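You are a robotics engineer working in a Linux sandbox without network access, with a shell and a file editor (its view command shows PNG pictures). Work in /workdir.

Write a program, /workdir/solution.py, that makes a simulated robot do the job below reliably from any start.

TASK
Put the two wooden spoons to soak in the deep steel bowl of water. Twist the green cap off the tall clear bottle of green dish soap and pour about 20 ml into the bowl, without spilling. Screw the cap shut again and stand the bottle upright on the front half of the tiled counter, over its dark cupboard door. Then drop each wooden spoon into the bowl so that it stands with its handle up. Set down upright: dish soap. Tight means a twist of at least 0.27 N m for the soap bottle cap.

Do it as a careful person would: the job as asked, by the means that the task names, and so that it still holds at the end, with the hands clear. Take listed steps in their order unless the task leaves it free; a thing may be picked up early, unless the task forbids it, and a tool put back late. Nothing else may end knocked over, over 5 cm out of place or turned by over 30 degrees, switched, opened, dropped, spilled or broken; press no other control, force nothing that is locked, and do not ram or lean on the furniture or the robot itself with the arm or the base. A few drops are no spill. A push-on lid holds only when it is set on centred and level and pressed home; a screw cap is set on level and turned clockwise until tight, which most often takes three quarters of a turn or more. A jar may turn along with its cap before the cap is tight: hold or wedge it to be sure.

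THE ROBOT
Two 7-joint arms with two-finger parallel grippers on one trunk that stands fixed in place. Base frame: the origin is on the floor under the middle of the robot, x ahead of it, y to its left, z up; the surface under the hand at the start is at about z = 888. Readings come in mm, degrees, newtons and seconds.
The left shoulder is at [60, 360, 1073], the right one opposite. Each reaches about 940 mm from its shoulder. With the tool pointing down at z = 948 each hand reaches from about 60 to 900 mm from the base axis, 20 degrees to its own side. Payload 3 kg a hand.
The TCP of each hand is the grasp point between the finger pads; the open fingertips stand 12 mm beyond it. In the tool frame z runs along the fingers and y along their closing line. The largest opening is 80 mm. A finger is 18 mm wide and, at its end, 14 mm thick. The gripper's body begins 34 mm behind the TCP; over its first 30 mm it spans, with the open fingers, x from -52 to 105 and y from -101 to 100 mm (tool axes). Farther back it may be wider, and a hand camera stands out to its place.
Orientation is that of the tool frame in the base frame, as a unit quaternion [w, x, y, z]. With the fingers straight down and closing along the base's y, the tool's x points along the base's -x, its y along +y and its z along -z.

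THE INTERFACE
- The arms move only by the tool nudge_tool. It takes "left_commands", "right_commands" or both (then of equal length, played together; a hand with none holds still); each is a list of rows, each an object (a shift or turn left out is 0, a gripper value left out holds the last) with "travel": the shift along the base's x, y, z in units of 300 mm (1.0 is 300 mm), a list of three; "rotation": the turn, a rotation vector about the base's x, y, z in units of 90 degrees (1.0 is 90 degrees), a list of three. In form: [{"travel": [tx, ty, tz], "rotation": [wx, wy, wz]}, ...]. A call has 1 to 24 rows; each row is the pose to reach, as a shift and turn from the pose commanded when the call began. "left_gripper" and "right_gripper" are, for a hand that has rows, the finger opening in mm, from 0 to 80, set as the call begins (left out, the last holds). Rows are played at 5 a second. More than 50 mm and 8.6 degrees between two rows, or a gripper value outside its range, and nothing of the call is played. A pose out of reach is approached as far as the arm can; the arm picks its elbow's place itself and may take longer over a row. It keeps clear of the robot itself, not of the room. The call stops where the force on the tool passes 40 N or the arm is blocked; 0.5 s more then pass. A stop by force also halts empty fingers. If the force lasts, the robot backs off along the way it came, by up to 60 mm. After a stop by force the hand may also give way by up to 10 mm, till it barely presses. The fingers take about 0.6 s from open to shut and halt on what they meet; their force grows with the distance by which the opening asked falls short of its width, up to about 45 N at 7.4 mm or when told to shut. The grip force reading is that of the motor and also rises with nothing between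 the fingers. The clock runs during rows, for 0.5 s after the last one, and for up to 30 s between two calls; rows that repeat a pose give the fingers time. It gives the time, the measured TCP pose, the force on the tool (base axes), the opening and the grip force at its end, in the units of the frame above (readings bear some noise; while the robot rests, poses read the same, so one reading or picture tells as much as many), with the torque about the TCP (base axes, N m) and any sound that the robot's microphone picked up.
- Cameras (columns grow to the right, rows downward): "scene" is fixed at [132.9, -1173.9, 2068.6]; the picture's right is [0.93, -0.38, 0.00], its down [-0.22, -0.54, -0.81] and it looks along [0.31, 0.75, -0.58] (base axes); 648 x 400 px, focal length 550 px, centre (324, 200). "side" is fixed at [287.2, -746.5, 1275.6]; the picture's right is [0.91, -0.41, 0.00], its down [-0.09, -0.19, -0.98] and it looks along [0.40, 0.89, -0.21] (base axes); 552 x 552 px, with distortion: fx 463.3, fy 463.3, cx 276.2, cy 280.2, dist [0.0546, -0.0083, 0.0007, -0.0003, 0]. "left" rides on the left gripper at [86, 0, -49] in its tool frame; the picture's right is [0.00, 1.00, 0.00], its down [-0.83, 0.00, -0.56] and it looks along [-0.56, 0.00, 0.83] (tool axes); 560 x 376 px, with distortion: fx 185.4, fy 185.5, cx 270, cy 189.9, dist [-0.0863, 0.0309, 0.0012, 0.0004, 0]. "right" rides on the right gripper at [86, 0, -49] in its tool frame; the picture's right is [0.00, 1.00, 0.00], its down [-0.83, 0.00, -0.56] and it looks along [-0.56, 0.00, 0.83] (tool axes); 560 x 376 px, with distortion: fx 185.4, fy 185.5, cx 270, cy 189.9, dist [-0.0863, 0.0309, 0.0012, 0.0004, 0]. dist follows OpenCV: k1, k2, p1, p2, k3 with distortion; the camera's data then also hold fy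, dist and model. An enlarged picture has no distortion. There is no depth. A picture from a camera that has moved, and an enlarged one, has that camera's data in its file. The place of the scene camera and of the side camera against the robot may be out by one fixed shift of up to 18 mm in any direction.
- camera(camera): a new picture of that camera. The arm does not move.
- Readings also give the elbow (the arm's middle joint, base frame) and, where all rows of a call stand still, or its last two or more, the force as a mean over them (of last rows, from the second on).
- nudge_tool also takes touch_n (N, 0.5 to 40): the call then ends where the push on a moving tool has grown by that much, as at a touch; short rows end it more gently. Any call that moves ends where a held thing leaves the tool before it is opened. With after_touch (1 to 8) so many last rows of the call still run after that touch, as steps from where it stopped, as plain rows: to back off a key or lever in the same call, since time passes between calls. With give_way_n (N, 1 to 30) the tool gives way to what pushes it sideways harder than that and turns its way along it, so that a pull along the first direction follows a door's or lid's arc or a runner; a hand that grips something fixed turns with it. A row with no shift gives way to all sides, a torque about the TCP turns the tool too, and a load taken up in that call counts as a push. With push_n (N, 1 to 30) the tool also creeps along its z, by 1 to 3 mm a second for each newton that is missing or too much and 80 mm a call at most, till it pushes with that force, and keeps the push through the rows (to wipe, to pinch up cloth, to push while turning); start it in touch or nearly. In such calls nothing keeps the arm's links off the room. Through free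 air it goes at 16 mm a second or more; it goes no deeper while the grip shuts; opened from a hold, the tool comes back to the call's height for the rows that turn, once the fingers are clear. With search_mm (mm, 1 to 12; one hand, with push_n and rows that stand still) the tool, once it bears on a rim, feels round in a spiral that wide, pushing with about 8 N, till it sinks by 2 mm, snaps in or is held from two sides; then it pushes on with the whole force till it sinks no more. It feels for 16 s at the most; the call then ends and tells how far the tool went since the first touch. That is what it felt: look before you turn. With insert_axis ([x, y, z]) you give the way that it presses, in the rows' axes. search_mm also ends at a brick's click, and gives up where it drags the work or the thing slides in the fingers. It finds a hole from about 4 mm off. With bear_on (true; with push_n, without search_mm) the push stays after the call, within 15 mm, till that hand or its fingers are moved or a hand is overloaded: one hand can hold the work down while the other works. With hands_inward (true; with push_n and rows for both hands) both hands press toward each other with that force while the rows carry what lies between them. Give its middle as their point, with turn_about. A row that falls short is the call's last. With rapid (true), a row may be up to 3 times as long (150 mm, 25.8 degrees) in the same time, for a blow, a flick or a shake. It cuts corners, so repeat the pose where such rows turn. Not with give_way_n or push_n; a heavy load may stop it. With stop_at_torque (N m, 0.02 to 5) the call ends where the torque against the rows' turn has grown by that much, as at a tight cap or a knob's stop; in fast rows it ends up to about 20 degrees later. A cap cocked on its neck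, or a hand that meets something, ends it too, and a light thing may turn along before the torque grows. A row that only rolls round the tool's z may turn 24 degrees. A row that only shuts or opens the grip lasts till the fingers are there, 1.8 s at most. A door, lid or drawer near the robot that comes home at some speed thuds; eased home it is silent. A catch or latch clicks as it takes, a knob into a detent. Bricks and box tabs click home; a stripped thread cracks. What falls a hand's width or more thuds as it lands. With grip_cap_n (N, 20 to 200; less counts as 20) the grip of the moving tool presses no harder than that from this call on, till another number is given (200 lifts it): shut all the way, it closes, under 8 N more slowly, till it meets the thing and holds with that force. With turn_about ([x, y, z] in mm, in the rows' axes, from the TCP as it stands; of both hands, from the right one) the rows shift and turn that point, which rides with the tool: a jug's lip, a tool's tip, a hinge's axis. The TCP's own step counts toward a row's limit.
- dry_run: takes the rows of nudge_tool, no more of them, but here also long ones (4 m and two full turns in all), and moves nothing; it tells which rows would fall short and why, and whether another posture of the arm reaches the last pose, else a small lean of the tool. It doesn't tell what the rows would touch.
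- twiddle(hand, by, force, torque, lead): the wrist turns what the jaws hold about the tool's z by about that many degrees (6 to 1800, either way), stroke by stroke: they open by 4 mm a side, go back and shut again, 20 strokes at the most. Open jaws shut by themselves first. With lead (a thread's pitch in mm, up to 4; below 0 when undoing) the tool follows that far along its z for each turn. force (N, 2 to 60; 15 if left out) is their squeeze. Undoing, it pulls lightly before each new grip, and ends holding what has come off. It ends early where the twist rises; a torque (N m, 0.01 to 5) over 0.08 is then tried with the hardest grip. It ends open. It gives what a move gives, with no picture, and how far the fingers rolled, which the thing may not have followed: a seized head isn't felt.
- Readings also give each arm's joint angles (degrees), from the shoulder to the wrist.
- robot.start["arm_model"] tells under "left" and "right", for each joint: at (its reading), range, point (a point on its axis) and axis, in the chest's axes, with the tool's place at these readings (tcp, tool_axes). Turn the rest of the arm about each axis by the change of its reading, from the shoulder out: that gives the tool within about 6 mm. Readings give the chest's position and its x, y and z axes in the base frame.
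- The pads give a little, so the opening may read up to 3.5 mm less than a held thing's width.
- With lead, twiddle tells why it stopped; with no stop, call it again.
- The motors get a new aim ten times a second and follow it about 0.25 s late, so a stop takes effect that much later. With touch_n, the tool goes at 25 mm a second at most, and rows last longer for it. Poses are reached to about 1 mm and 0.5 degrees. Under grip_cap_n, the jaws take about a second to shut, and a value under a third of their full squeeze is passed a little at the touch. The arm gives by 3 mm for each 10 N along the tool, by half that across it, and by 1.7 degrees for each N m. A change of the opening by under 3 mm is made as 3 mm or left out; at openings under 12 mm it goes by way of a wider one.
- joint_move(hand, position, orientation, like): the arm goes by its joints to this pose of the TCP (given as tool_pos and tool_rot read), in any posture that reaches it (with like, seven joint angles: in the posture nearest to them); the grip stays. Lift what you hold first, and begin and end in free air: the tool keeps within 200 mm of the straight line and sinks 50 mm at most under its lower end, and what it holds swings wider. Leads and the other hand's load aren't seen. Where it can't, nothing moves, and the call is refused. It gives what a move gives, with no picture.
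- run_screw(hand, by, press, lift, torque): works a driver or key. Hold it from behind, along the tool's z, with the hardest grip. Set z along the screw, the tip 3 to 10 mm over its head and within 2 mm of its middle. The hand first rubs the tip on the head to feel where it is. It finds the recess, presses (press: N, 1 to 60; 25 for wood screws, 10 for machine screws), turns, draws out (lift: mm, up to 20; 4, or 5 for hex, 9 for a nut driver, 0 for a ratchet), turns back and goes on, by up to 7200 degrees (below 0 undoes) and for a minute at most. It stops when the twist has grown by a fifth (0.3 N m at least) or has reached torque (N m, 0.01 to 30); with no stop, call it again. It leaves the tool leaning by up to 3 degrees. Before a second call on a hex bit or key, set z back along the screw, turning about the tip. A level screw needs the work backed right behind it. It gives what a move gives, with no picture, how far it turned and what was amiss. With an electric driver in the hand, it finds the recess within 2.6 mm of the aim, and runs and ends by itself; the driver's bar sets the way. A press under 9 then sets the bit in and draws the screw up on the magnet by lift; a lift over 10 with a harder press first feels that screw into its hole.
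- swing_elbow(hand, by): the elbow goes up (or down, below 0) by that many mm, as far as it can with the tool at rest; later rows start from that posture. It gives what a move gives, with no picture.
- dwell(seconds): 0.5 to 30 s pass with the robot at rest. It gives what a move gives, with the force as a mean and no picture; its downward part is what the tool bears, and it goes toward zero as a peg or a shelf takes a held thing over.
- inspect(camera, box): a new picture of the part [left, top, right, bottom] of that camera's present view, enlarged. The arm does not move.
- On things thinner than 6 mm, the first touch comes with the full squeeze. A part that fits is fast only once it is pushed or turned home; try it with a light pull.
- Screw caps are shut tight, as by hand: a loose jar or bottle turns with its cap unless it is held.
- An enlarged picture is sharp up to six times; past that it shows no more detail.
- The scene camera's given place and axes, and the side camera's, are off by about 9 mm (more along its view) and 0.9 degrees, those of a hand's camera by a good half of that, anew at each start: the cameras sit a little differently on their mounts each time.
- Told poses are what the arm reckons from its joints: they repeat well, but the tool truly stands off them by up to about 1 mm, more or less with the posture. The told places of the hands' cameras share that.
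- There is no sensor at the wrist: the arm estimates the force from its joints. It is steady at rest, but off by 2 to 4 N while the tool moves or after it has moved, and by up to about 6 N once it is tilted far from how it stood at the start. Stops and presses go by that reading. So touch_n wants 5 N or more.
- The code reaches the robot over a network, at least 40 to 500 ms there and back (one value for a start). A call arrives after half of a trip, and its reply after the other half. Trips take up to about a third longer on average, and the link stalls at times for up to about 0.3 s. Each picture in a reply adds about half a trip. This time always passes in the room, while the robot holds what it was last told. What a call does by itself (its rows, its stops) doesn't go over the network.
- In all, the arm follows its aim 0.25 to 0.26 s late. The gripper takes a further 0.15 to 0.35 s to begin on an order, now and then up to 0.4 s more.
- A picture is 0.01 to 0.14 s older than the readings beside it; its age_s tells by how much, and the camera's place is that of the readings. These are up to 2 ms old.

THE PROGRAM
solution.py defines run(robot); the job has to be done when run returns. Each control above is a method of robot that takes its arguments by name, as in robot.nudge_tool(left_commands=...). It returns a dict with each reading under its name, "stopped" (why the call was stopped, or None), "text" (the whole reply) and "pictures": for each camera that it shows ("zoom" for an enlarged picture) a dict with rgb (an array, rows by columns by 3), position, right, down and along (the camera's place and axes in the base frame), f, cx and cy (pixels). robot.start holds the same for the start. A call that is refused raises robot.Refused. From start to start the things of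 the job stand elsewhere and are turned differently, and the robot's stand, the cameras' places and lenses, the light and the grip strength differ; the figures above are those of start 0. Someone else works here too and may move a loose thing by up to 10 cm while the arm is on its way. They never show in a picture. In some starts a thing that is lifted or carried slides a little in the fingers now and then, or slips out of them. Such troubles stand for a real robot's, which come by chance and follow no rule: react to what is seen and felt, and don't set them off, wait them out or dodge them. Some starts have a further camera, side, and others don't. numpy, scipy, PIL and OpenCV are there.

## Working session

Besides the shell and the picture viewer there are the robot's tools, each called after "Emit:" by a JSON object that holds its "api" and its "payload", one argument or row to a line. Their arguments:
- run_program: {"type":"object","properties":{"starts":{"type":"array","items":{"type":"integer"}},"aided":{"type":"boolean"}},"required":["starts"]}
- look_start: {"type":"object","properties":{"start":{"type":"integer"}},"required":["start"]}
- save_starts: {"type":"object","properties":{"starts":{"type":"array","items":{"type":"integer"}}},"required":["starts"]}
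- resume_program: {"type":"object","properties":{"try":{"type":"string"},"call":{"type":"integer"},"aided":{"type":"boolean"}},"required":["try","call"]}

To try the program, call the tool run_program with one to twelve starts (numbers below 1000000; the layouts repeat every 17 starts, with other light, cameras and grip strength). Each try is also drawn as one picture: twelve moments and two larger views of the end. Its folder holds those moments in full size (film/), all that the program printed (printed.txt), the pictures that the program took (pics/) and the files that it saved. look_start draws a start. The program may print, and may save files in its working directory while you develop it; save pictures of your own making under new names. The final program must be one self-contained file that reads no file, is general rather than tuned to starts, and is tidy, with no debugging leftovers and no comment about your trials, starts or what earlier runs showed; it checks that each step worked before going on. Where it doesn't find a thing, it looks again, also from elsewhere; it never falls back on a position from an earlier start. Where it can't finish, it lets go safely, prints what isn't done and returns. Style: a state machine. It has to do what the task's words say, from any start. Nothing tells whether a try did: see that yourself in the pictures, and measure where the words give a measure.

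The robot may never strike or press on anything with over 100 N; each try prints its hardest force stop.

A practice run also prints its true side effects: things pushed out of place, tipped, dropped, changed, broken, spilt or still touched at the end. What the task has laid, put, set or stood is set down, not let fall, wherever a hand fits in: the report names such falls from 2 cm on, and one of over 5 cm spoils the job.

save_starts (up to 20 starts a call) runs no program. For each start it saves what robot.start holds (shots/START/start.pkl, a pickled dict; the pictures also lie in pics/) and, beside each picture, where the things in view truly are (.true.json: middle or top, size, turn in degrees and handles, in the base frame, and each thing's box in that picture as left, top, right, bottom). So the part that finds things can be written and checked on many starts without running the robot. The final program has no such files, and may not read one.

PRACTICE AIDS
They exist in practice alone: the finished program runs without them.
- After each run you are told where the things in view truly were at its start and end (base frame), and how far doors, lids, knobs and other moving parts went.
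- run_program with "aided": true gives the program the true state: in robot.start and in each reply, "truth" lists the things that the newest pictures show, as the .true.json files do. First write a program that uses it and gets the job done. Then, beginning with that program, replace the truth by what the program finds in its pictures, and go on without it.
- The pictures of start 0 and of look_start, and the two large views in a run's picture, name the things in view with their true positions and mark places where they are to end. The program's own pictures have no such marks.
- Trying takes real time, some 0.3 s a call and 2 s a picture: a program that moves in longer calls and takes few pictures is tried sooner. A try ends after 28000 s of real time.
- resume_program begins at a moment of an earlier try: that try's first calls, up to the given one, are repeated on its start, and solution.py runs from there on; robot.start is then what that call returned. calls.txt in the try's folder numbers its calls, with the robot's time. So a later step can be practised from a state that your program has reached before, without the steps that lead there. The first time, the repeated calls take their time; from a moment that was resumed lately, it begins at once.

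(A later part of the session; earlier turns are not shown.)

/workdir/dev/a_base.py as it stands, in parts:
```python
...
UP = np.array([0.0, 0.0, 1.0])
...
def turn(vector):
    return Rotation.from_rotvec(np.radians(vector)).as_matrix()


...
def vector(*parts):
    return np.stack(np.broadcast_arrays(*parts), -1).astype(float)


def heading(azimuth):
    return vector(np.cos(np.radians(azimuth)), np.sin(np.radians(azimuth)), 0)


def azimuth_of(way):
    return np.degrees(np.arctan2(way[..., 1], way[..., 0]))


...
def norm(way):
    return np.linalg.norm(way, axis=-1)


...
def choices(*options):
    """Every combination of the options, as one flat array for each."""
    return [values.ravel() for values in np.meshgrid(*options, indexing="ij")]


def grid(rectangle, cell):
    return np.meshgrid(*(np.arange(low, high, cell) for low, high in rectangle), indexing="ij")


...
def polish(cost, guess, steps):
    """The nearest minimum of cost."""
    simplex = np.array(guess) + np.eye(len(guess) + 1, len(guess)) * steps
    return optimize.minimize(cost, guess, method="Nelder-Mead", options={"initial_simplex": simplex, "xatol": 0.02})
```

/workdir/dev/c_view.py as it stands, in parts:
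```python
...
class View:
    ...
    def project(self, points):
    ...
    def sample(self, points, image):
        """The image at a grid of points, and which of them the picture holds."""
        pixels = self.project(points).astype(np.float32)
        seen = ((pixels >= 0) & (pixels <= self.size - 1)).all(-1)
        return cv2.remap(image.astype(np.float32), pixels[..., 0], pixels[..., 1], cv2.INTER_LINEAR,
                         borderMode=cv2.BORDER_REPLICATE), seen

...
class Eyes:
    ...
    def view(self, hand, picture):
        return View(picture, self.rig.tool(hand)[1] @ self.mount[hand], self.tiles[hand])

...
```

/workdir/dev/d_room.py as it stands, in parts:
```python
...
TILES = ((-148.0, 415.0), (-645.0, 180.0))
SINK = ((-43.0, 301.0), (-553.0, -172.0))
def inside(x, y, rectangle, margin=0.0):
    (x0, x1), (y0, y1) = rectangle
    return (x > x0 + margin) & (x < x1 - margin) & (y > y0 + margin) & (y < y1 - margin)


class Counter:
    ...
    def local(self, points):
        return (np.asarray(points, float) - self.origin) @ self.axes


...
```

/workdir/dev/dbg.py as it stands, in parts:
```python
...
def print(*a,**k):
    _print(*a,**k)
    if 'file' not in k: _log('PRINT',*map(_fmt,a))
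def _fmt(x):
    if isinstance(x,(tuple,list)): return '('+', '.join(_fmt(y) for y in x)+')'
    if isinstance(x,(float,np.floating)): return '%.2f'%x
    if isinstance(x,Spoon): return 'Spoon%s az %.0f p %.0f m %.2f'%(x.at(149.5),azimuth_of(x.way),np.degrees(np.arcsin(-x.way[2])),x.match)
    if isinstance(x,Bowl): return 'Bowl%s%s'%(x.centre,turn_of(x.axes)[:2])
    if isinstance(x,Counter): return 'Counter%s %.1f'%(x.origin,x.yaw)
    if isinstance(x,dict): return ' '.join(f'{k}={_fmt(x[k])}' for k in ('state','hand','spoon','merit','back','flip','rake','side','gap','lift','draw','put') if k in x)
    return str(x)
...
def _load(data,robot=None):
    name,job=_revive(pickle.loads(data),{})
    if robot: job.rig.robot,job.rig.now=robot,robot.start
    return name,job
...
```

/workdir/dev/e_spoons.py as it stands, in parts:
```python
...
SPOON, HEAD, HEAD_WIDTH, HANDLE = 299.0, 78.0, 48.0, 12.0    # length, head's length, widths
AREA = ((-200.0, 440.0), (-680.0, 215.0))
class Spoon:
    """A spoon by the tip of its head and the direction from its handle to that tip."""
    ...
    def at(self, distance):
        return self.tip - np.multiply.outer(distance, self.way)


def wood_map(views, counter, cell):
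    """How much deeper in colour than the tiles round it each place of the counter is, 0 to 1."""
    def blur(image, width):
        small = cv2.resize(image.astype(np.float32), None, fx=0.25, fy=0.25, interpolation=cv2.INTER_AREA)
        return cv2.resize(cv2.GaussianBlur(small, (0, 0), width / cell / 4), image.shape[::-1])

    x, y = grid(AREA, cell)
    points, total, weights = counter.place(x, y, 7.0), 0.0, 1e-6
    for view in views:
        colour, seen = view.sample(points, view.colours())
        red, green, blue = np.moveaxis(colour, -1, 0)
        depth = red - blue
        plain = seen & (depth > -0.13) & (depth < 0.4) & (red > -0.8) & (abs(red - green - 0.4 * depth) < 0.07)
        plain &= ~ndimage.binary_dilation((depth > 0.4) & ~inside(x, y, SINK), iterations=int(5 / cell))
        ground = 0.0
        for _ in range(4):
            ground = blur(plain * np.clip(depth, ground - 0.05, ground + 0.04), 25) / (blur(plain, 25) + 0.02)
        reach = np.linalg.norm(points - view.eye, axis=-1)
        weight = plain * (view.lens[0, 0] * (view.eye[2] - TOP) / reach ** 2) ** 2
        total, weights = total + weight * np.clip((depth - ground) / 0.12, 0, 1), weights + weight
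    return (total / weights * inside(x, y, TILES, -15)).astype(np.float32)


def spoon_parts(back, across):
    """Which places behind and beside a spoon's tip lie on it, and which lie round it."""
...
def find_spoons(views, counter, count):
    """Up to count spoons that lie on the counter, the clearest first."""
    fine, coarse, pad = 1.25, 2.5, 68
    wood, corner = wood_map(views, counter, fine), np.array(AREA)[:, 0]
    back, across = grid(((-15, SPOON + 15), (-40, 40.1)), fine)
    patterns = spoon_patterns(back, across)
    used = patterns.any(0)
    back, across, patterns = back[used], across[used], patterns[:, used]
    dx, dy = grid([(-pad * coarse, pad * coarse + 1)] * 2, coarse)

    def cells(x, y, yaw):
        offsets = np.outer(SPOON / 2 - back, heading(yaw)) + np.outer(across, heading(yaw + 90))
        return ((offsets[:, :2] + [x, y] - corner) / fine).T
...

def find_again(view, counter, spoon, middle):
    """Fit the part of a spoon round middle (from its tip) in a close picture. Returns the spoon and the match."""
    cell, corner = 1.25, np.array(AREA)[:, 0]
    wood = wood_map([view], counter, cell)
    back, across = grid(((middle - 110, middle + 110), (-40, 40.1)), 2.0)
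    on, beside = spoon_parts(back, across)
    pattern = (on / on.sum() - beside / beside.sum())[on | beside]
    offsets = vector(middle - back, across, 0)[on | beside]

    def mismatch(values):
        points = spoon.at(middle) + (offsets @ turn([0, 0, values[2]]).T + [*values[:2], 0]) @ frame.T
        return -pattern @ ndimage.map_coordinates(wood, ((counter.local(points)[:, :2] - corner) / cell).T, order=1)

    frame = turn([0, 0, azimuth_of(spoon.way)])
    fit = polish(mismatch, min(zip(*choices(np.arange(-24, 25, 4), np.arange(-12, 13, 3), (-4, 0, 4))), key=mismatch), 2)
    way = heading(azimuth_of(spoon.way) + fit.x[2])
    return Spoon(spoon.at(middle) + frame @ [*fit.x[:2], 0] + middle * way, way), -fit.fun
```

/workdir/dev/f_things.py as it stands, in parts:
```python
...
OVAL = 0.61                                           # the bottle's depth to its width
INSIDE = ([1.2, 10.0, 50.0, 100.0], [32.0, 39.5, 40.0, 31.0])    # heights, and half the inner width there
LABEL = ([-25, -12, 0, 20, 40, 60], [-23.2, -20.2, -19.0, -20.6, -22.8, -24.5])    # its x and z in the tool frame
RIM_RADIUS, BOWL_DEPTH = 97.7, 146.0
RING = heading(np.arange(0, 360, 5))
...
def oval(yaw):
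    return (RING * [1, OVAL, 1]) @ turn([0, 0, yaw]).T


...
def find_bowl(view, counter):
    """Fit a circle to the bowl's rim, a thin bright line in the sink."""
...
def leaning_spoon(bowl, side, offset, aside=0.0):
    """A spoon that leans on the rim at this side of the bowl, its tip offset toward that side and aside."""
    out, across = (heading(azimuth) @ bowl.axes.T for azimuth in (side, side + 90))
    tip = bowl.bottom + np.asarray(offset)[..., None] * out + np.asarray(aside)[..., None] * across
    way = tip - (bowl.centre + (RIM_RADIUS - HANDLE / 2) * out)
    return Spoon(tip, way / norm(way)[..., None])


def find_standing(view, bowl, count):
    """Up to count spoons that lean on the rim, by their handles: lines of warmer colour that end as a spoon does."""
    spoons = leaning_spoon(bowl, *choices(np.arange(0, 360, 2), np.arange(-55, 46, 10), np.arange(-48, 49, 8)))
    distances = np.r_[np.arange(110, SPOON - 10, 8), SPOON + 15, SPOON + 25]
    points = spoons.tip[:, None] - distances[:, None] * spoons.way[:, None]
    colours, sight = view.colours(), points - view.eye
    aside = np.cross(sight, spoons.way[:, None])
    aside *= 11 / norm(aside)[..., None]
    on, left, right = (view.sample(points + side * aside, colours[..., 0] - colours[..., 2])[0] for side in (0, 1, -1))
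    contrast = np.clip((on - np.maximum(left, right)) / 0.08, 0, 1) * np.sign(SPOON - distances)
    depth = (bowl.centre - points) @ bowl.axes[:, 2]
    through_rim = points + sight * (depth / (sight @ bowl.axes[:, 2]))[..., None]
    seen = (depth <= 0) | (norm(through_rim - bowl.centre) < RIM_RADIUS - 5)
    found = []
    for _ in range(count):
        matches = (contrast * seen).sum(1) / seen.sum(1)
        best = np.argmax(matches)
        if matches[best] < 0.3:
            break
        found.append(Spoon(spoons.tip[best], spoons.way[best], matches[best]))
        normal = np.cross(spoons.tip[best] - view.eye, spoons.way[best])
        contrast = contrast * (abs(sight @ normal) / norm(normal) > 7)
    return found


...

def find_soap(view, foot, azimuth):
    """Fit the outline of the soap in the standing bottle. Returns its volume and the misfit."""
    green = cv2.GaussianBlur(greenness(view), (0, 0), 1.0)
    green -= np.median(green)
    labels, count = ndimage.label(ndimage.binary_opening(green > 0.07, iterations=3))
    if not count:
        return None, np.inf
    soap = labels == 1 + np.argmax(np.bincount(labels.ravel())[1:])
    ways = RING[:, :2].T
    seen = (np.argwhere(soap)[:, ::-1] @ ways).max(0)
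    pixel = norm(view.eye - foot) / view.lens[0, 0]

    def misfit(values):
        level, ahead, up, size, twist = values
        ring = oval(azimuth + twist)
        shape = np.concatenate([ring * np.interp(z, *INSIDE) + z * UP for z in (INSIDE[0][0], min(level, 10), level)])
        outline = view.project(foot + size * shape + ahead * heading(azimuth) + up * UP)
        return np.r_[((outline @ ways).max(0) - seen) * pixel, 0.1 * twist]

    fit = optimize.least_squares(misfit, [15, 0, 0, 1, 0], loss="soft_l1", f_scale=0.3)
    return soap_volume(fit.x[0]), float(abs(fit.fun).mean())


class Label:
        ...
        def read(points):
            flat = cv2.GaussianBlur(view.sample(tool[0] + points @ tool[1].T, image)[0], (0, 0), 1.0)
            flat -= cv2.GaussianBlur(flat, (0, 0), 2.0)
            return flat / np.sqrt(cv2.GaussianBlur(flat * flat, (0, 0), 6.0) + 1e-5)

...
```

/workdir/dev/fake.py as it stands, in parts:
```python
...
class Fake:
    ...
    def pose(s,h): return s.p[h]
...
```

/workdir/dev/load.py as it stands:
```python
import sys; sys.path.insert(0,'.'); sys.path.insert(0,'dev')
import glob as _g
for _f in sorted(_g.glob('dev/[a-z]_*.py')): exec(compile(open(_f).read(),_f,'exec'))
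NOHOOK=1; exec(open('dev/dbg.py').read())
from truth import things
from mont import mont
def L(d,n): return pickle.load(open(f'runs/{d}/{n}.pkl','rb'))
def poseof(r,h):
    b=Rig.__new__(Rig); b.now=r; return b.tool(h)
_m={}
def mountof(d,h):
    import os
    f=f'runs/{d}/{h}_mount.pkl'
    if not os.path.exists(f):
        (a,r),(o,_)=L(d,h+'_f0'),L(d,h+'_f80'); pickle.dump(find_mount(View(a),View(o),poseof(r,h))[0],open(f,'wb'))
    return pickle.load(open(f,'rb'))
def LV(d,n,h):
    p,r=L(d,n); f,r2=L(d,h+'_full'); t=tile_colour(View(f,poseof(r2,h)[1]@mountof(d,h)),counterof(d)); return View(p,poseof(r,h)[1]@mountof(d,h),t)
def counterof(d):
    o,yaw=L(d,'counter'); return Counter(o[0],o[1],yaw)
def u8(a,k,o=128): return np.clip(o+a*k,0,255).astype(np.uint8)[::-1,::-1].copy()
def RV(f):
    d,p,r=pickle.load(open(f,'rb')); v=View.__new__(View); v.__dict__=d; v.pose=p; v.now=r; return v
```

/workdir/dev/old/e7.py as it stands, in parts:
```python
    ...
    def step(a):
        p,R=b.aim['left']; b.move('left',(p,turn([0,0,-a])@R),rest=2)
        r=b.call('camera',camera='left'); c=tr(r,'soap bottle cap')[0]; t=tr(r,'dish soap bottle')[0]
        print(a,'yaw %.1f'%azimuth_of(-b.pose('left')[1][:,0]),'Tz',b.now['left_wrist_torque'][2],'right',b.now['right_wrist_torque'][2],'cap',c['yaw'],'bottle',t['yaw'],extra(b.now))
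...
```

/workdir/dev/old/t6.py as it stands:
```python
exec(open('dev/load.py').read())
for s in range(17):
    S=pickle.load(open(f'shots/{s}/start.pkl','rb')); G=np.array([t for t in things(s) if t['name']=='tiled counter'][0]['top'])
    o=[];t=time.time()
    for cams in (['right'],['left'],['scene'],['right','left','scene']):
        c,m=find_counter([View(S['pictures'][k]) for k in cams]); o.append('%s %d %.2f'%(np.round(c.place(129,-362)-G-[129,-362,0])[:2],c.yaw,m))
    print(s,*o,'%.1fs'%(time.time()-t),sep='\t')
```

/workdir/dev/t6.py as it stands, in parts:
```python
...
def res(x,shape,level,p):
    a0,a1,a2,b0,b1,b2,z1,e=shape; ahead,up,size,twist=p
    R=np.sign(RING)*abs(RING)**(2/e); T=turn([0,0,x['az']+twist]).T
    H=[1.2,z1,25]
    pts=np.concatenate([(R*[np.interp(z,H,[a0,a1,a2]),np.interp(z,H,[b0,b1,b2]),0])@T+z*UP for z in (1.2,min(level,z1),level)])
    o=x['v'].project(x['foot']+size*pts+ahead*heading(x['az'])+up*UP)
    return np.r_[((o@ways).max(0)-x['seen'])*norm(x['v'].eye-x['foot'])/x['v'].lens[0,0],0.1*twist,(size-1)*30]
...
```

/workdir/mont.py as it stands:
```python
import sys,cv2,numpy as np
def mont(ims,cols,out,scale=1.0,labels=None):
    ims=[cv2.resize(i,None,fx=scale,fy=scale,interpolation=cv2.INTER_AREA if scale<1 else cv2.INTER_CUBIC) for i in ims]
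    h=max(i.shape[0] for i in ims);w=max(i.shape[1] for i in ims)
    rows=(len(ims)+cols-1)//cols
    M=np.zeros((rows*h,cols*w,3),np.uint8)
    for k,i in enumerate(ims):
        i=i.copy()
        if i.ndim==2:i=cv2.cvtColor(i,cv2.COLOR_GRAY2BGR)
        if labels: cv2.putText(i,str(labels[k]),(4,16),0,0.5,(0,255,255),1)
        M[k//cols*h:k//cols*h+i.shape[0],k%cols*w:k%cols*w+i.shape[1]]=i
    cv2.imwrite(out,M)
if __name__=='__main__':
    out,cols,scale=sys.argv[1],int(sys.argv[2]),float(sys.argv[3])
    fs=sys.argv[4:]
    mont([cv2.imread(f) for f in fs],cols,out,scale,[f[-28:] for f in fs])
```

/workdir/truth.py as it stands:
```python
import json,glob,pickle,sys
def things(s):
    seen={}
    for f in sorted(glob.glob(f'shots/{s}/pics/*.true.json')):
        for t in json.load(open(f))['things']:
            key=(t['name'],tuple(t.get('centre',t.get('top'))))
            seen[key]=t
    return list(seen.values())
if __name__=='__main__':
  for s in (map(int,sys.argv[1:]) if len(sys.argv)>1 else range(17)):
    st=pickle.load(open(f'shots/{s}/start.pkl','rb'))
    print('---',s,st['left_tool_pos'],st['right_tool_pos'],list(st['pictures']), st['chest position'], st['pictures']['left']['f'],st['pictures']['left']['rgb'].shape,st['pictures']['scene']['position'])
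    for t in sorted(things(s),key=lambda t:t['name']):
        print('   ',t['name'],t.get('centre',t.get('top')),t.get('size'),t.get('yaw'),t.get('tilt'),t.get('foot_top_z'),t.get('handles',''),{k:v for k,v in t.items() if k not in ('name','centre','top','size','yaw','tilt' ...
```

```bash
cd /workdir && cat > /tmp/s.py <<'EOF'
__name__='x'
exec(open('dev/t6.py').read())
def rd(x,shape):
    g=optimize.least_squares(lambda q:res(x,shape,q[0],q[1:]),[15,0,0,1,0],loss='soft_l1',f_scale=0.3); return g.x[0],abs(g.fun).mean()
full=[x for x in data if x['V']>59]
def cost(p):
    a0,b0,z1,a1,b1,a2,b2=p; r=np.array([rd(x,[a0,a1,a2,b0,b1,b2,z1,2]) for x in full]); return r[:,0].std()+r[:,1].mean(),r
for p in ([32,19.5,10,39.5,24.1,39.7,24.2],[32,19.5,4.5,39.5,24.1,39.7,24.2],[32,19.5,6,39.5,24.1,39.7,24.2],[32,19.5,5,37,24.5,39,23.5],[31,19,5,37,24.5,39,22.5]):
    c,r=cost(p); print(p,'%.2f'%c,r[:,0].round(1),r[:,1].mean().round(2))
f=optimize.minimize(lambda p:cost(p)[0],[32,19.5,5,37,24.5,39,23.5],method='Nelder-Mead',options=dict(maxfev=250,initial_simplex=np.array([32,19.5,5,37,24.5,39,23.5])+np.eye(8,7)*1.5))
c,r=cost(f.x); print(f.x,'%.2f'%c,r[:,0].round(1),r[:,1].mean().round(2)); print([round(x['el']) for x in full])
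EOF
timeout 550 python3 /tmp/s.py
```

```text
[32, 19.5, 10, 39.5, 24.1, 39.7, 24.2] 1.25 [22.9 22.9 23.  23.  23.4 23.1 23.1 23.3 23.3 23.5 23.6 24.3 25.2 25.7] 0.41
[32, 19.5, 4.5, 39.5, 24.1, 39.7, 24.2] 0.87 [22.4 22.2 22.5 22.3 22.2 22.6 22.2 22.  22.6 22.1 21.6 21.3 21.5 21.4] 0.43
[32, 19.5, 6, 39.5, 24.1, 39.7, 24.2] 0.70 [23.5 23.1 23.6 23.5 23.6 23.7 23.5 23.4 23.9 23.5 23.1 22.8 23.  22.9] 0.38
[32, 19.5, 5, 37, 24.5, 39, 23.5] 1.72 [21.8 21.3 21.9 21.3 20.9 22.  21.4 20.8 21.3 20.6 19.9 19.  18.5 18. ] 0.47
[31, 19, 5, 37, 24.5, 39, 22.5] 1.74 [22.4 21.8 22.5 21.7 21.3 22.5 21.8 21.2 21.8 21.2 20.5 19.7 19.1 18.4] 0.51
[31.  20.8  8.4 38.4 25.4 37.3 22.8] 0.31 [21.2 21.1 21.2 21.2 21.3 21.3 21.2 21.2 21.5 21.4 21.3 21.  21.4 21.2] 0.19
[30, 31, 30, 33, 37, 30, 34, 37, 31, 35, 39, 45, 48, 50]
```

```bash
cd /workdir && python3 - <<'EOF'
def sub(f,*pairs):
    s=open(f).read()
    for a,b in zip(pairs[::2],pairs[1::2]):
        assert s.count(a)==1,(f,a,s.count(a)); s=s.replace(a,b)
    open(f,'w').write(s)
def cut(f,start,end,new):
    s=open(f).read(); a=s.index(start); b=s.index(end,a) if end else len(s); open(f,'w').write(s[:a]+new+s[b:])
open('dev/ed.py','w').write('''def sub(f,*pairs):
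    f='dev/'+f; s=open(f).read()
    for a,b in zip(pairs[::2],pairs[1::2]):
        assert s.count(a)==1,(f,a,s.count(a)); s=s.replace(a,b)
    open(f,'w').write(s)
def cut(f,start,end,new):
    f='dev/'+f; s=open(f).read(); a=s.index(start); b=s.index(end,a) if end else len(s); open(f,'w').write(s[:a]+new+s[b:])
''')
exec(open('dev/ed.py').read())
sub('e_spoons.py','''    """How much deeper in colour than the tiles round it each place of the counter is, 0 to 1."""''','''    """How much deeper in colour than the tiles round it each place of the counter is, 0 to 1, and where that is known."""''',
'''    return (total / weights * inside(x, y, TILES, -15)).astype(np.float32)''','''    known = (weights > 1e-3) & inside(x, y, TILES, -15)
    return (total / weights * known).astype(np.float32), known.astype(np.float32)''',
'''    wood, corner = wood_map(views, counter, fine), np.array(AREA)[:, 0]
    back, across = grid(((-15''','''    wood, corner = wood_map(views, counter, fine)[0], np.array(AREA)[:, 0]
    wood *= ~inside(*grid(AREA, fine), SINK, 35)
    back, across = grid(((-15''')
cut('e_spoons.py','def find_again',None,'''def find_again(view, counter, spoon, back):
    """Fit a spoon near its place to what a close picture shows of it, turning it about a point back from its tip."""
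    cell, frame = 1.25, turn([0, 0, azimuth_of(spoon.way)])
    maps = wood_map([view], counter, cell)
    along, across = np.meshgrid(np.arange(-15, SPOON + 15, 3.0), np.arange(-38, 38.1, 2.0))
    on, beside = spoon_parts(along, across)
    offsets, on = vector(back - along, across, 0)[on | beside], on[on | beside]

    def read(values):
        points = spoon.at(back) + (offsets @ turn([0, 0, values[2]]).T + [*values[:2], 0]) @ frame.T
        cells = (counter.local(points)[:, :2] - np.array(AREA)[:, 0]) / cell
        return (ndimage.map_coordinates(image, cells.T, order=1) for image in maps)

    def mismatch(values):
        wood, known = read(values)
        return (0.5 * wood[~on].sum() - (wood - 0.4 * known)[on].sum()) / on.sum()

    fit = polish(mismatch, min(zip(*choices(np.arange(-48, 49, 8), np.arange(-16, 17, 4), (-5, 0, 5))), key=mismatch), 2).x
    (wood, known), way = read(fit), heading(azimuth_of(spoon.way) + fit[2])
    match = wood[on].sum() / (known[on].sum() + 10) - wood[~on].sum() / (known[~on].sum() + 10)
    return Spoon(spoon.at(back) + frame @ [*fit[:2], 0] + back * way, way, match)
''')
sub('f_things.py','''INSIDE = ([1.2, 10.0, 50.0, 100.0], [32.0, 39.5, 40.0, 31.0])    # heights, and half the inner width there
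''','''POOL = np.array([(1.2, 31, 20.8), (8.4, 38.4, 25.4), (25, 37.3, 22.8), (100, 31, 19)])    # the soap's height, half width, half depth
''')
cut('f_things.py','def find_standing','def find_soap','''def find_standing(view, bowl):
    """Up to two spoons that lean on the rim, by their handles: lines of warmer colour that end as a spoon does."""
    spoons = leaning_spoon(bowl, *choices(np.arange(0, 360, 2), np.arange(-48, 9, 8), np.arange(-40, 41, 5)))
    distances = np.arange(110, SPOON - 5, 6)
    points = spoons.tip[:, None] - distances[:, None] * spoons.way[:, None]
    colours, sight = view.colours(), points - view.eye
    aside = np.cross(sight / norm(sight)[..., None], spoons.way[:, None])
    lengths = 6 * norm(aside)    # as they appear
    aside *= 11 / norm(aside)[..., None]
    on, left, right = (view.sample(points + side * aside, colours[..., 0] - colours[..., 2])[0] for side in (0, 1, -1))
    contrast = np.clip((on - np.maximum(left, right)) / 0.08, 0, 1)
    depth = (bowl.centre - points) @ bowl.axes[:, 2]
    through_rim = points + sight * (depth / (sight @ bowl.axes[:, 2]))[..., None]
    lengths *= (depth <= 0) | (norm(through_rim - bowl.centre) < RIM_RADIUS - 5)
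    found = []
    for _ in range(2):
        matches = ((contrast - 0.4) * lengths).sum(1) / 100
        best = np.argmax(matches)
        if matches[best] < 0.15:
            break
        found.append(Spoon(spoons.tip[best], spoons.way[best], matches[best]))
        normal = np.cross(spoons.tip[best] - view.eye, spoons.way[best])
        contrast *= abs(sight @ normal) / norm(normal) > 8
    return found


def pool_size(height):
    return np.array([np.interp(height, POOL[:, 0], POOL[:, i]) for i in (1, 2)])


def soap_volume(level):
    return float(np.pi * pool_size(np.linspace(POOL[0, 0], level, 100)).prod(0).mean() * (level - POOL[0, 0]) / 1000)


''')
sub('f_things.py','''        ring = oval(azimuth + twist)
        shape = np.concatenate([ring * np.interp(z, *INSIDE) + z * UP for z in (INSIDE[0][0], min(level, 10), level)])
        outline = view.project(foot + size * shape + ahead * heading(azimuth) + up * UP)
        return np.r_[((outline @ ways).max(0) - seen) * pixel, 0.1 * twist]
''','''        shape = np.concatenate([RING * [*pool_size(z), 0] + z * UP for z in (POOL[0, 0], min(level, POOL[1, 0]), level)])
        outline = view.project(foot + size * shape @ turn([0, 0, azimuth + twist]).T + ahead * heading(azimuth) + up * UP)
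        return np.r_[((outline @ ways).max(0) - seen) * pixel, 0.1 * twist, 30 * (size - 1)]
''')
EOF
cat > /tmp/s.py <<'EOF'
exec(open('dev/load.py').read())
import glob,re
def jobat(d,n):
    st=[f for f in sorted(glob.glob(d+'/state_[0-9]*.pkl')) if int(f[-7:-4])<n]; return _load(open(st[-1],'rb').read())[1]
for d in sorted(glob.glob('runs/02[3-9]_start*')):
    out=[]
    for f in sorted(glob.glob(d+'/v*read_level*')):
        foot,az=jobat(d,int(re.search(r'/v(\d+)',f)[1])).work; out.append('%.1f/%.2f'%find_soap(RV(f),foot,az))
    print(d,*out)
for f in sorted(glob.glob('runs/025*/v*sink_view*')):
    d=f.rsplit('/',1)[0]; v=RV(f)
    if v.pose[4]<-10: continue
    j=jobat(d,int(re.search(r'/v(\d+)',f)[1])); b,m=find_bowl(v,j.counter); t=time.time(); print(f[5:20],_fmt(find_standing(v,b)),'%.1f'%(time.time()-t))
for f in sorted(glob.glob('runs/025*/v*reach_spoon*')):
    d=f.rsplit('/',1)[0]; v=RV(f); j=jobat(d,int(re.search(r'/v(\d+)',f)[1])); t=time.time()
    print(f[5:20],_fmt(j.step['spoon']),_fmt(find_again(v,j.counter,j.step['spoon'],j.step['back'])),j.step['back'],j.step['flip'],'%.1f'%(time.time()-t))
EOF
python3 /tmp/s.py
```

```text
runs/023_start0 55.4/0.16 52.8/0.19 40.1/0.25 27.3/0.25 14.6/0.13
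runs/023_start2 55.1/0.21 52.1/0.21 39.4/0.25 26.5/0.30 22.4/0.26 22.6/0.27
runs/025_start0 55.3/0.15 55.3/0.19 55.6/0.18 38.5/0.24
runs/025_start3 55.8/0.16 55.4/0.18 55.5/0.21 38.9/0.22
runs/025_start4 56.2/0.17 55.9/0.21 55.5/0.23 36.5/0.24
runs/025_start6 55.0/0.21 56.1/0.21 55.5/0.20 40.7/0.26 39.5/0.28
025_start0/v021 () 0.5
025_start0/v109 () 0.4
025_start0/v128 () 0.4
025_start0/v151 (Spoon[ 774.4 -141.4  882.5] az -139 p 55 m 0.77) 0.4
025_start0/v175 (Spoon[ 786.7 -137.1  896.4] az -132 p 63 m 0.73, Spoon[ 749.5 -114.5  893.4] az -127 p 61 m 0.18) 0.4
025_start0/v198 (Spoon[ 762.  -249.1  873.7] az 120 p 46 m 1.07, Spoon[ 803.7 -128.6  896. ] az -131 p 61 m 0.82) 0.4
025_start3/v021 () 0.4
025_start3/v108 () 0.5
025_start3/v126 () 0.4
025_start3/v150 () 0.4
025_start3/v173 (Spoon[817.2 -58.1 905. ] az -96 p 67 m 0.79) 0.4
025_start3/v195 (Spoon[797.4 -74.  879.9] az -125 p 55 m 0.80) 0.4
025_start3/v220 (Spoon[ 758.3 -203.8  878.6] az 73 p 49 m 0.87, Spoon[811.  -75.9 883.9] az -112 p 57 m 0.83) 0.4
025_start3/v231 (Spoon[ 755.1 -202.5  879.6] az 74 p 50 m 0.92, Spoon[809.2 -79.4 880.6] az -113 p 55 m 0.72) 0.4
025_start3/v242 (Spoon[812.2 -65.2 896. ] az -108 p 62 m 0.91, Spoon[ 756.6 -207.6  881.4] az 71 p 51 m 0.77) 0.4
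025_start3/v251 (Spoon[ 754.2 -207.1  882.3] az 72 p 52 m 0.73, Spoon[818.6 -59.3 906.6] az -107 p 68 m 0.58) 0.4
025_start3/v262 (Spoon[ 759.1 -203.9  878.3] az 70 p 49 m 0.85, Spoon[814.4 -69.  891.3] az -111 p 60 m 0.82) 0.4
025_start4/v021 () 0.4
025_start4/v109 () 0.4
025_start4/v130 () 0.4
025_start4/v152 (Spoon[863.1 -73.2 887. ] az -134 p 58 m 0.94) 0.4
025_start6/v021 () 0.4
025_start6/v135 () 0.4
025_start6/v159 () 0.4
025_start0/v118 Spoon[865.1 115.6 894. ] az -4 p -0 m 0.56 Spoon[868.  115.8 894. ] az -5 p -0 m 0.80 280 -1 0.2
025_start0/v136 Spoon[515.3  27.6 894. ] az -92 p -0 m 0.75 Spoon[515.5  26.8 894. ] az -91 p -0 m 0.81 255 -1 0.2
025_start0/v160 Spoon[864.7  77.6 894. ] az 25 p -0 m 0.50 Spoon[866.1  75.7 894. ] az 25 p -0 m 0.82 180 -1 0.2
025_start0/v183 Spoon[532.1  37.1 894. ] az 90 p -0 m 0.77 Spoon[533.7 -10.2 894. ] az 90 p -0 m 0.36 255 1 0.2
025_start3/v116 Spoon[ 596.4 -236.8  894. ] az 103 p -0 m 0.66 Spoon[ 598.3 -236.8  894. ] az 102 p -0 m 0.74 275 1 0.2
025_start3/v134 Spoon[ 595.5 -181.9  894. ] az 100 p -0 m 0.73 Spoon[ 594.5 -178.4  894. ] az 101 p -0 m 0.76 275 -1 0.2
025_start3/v158 Spoon[ 596. -182.  894.] az 101 p -0 m 0.72 Spoon[ 594.9 -178.   894. ] az 101 p -0 m 0.76 275 -1 0.2
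025_start3/v182 Spoon[828.  121.9 894. ] az -0 p -0 m 0.76 Spoon[821.8 122.  894. ] az 0 p -0 m 0.83 275 1 0.2
025_start3/v203 Spoon[581.8 -81.7 894. ] az 90 p -0 m 0.83 Spoon[583.5 -81.  894. ] az 90 p -0 m 0.75 275 1 0.2
025_start4/v117 Spoon[663.3  11.2 894. ] az -87 p -0 m 0.71 Spoon[672.2  10.5 894. ] az -85 p -0 m 0.67 230 1 0.2
025_start4/v138 Spoon[624.3 -78.8 894. ] az -89 p -0 m 0.74 Spoon[628.4 -80.4 894. ] az -88 p -0 m 0.80 275 -1 0.2
025_start4/v161 Spoon[909.8 121.6 894. ] az -5 p -0 m 0.80 Spoon[920.  125.7 894. ] az -6 p -0 m 0.73 135 -1 0.2
025_start6/v143 Spoon[ 367.9 -203.5  894. ] az -78 p -0 m 0.76 Spoon[ 366.8 -205.6  894. ] az -78 p -0 m 0.53 275 1 0.2
025_start6/v167 Spoon[ 368.  -203.8  894. ] az -78 p -0 m 0.76 Spoon[ 366.8 -204.9  894. ] az -78 p -0 m 0.52 275 1 0.2
```

```bash
cd /workdir && sed -i 's/if matches\[best\] < 0.15:/if matches[best] < 0.3:/' dev/f_things.py && cat >> dev/load.py <<'EOF'
import glob,re
def jobat(f):
    d=f.rsplit('/',1)[0]; n=int(re.search(r'/v(\d+)',f)[1])
    st=[f for f in sorted(glob.glob(d+'/state_[0-9]*.pkl')) if int(f[-7:-4])<n]; return _load(open(st[-1],'rb').read())[1]
def tile(ims,w,cols,out='v/st.png'):
    ims=[cv2.resize(i if i.ndim==3 else cv2.cvtColor(i,cv2.COLOR_GRAY2BGR),(w,int(w*i.shape[0]/i.shape[1]))) for i in ims]
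    H=max(i.shape[0] for i in ims); ims=[np.pad(i,((0,H-i.shape[0]),(0,0),(0,0))) for i in ims]; ims+=[ims[0]*0]*(-len(ims)%cols)
    cv2.imwrite(out,np.vstack([np.hstack(ims[i:i+cols]) for i in range(0,len(ims),cols)]))
def G1(p): return sorted(glob.glob('runs/'+p+'*'))[0]
EOF
cat > /tmp/s.py <<'EOF'
exec(open('dev/load.py').read())
ims=[]
for p in ('025_start0/v183','025_start6/v143','025_start4/v117'):
    f=G1(p); v=RV(f); j=jobat(f); w,k=wood_map([v],j.counter,1.25); c=((j.counter.local(j.step['spoon'].at(150))[:2]-np.array(AREA)[:,0])/1.25).astype(int)+160
    m=np.pad(np.dstack([w*255,w*255,np.maximum(w*255,k*70)]),((160,160),(160,160),(0,0)))[c[0]-130:c[0]+130,c[1]-160:c[1]+160].astype(np.uint8)
    ims+=[v.rgb[...,::-1],m[::-1,::-1]]
tile(ims[::2]+ims[1::2],480,3)
EOF
python3 /tmp/s.py
```

```text
(no output)
```

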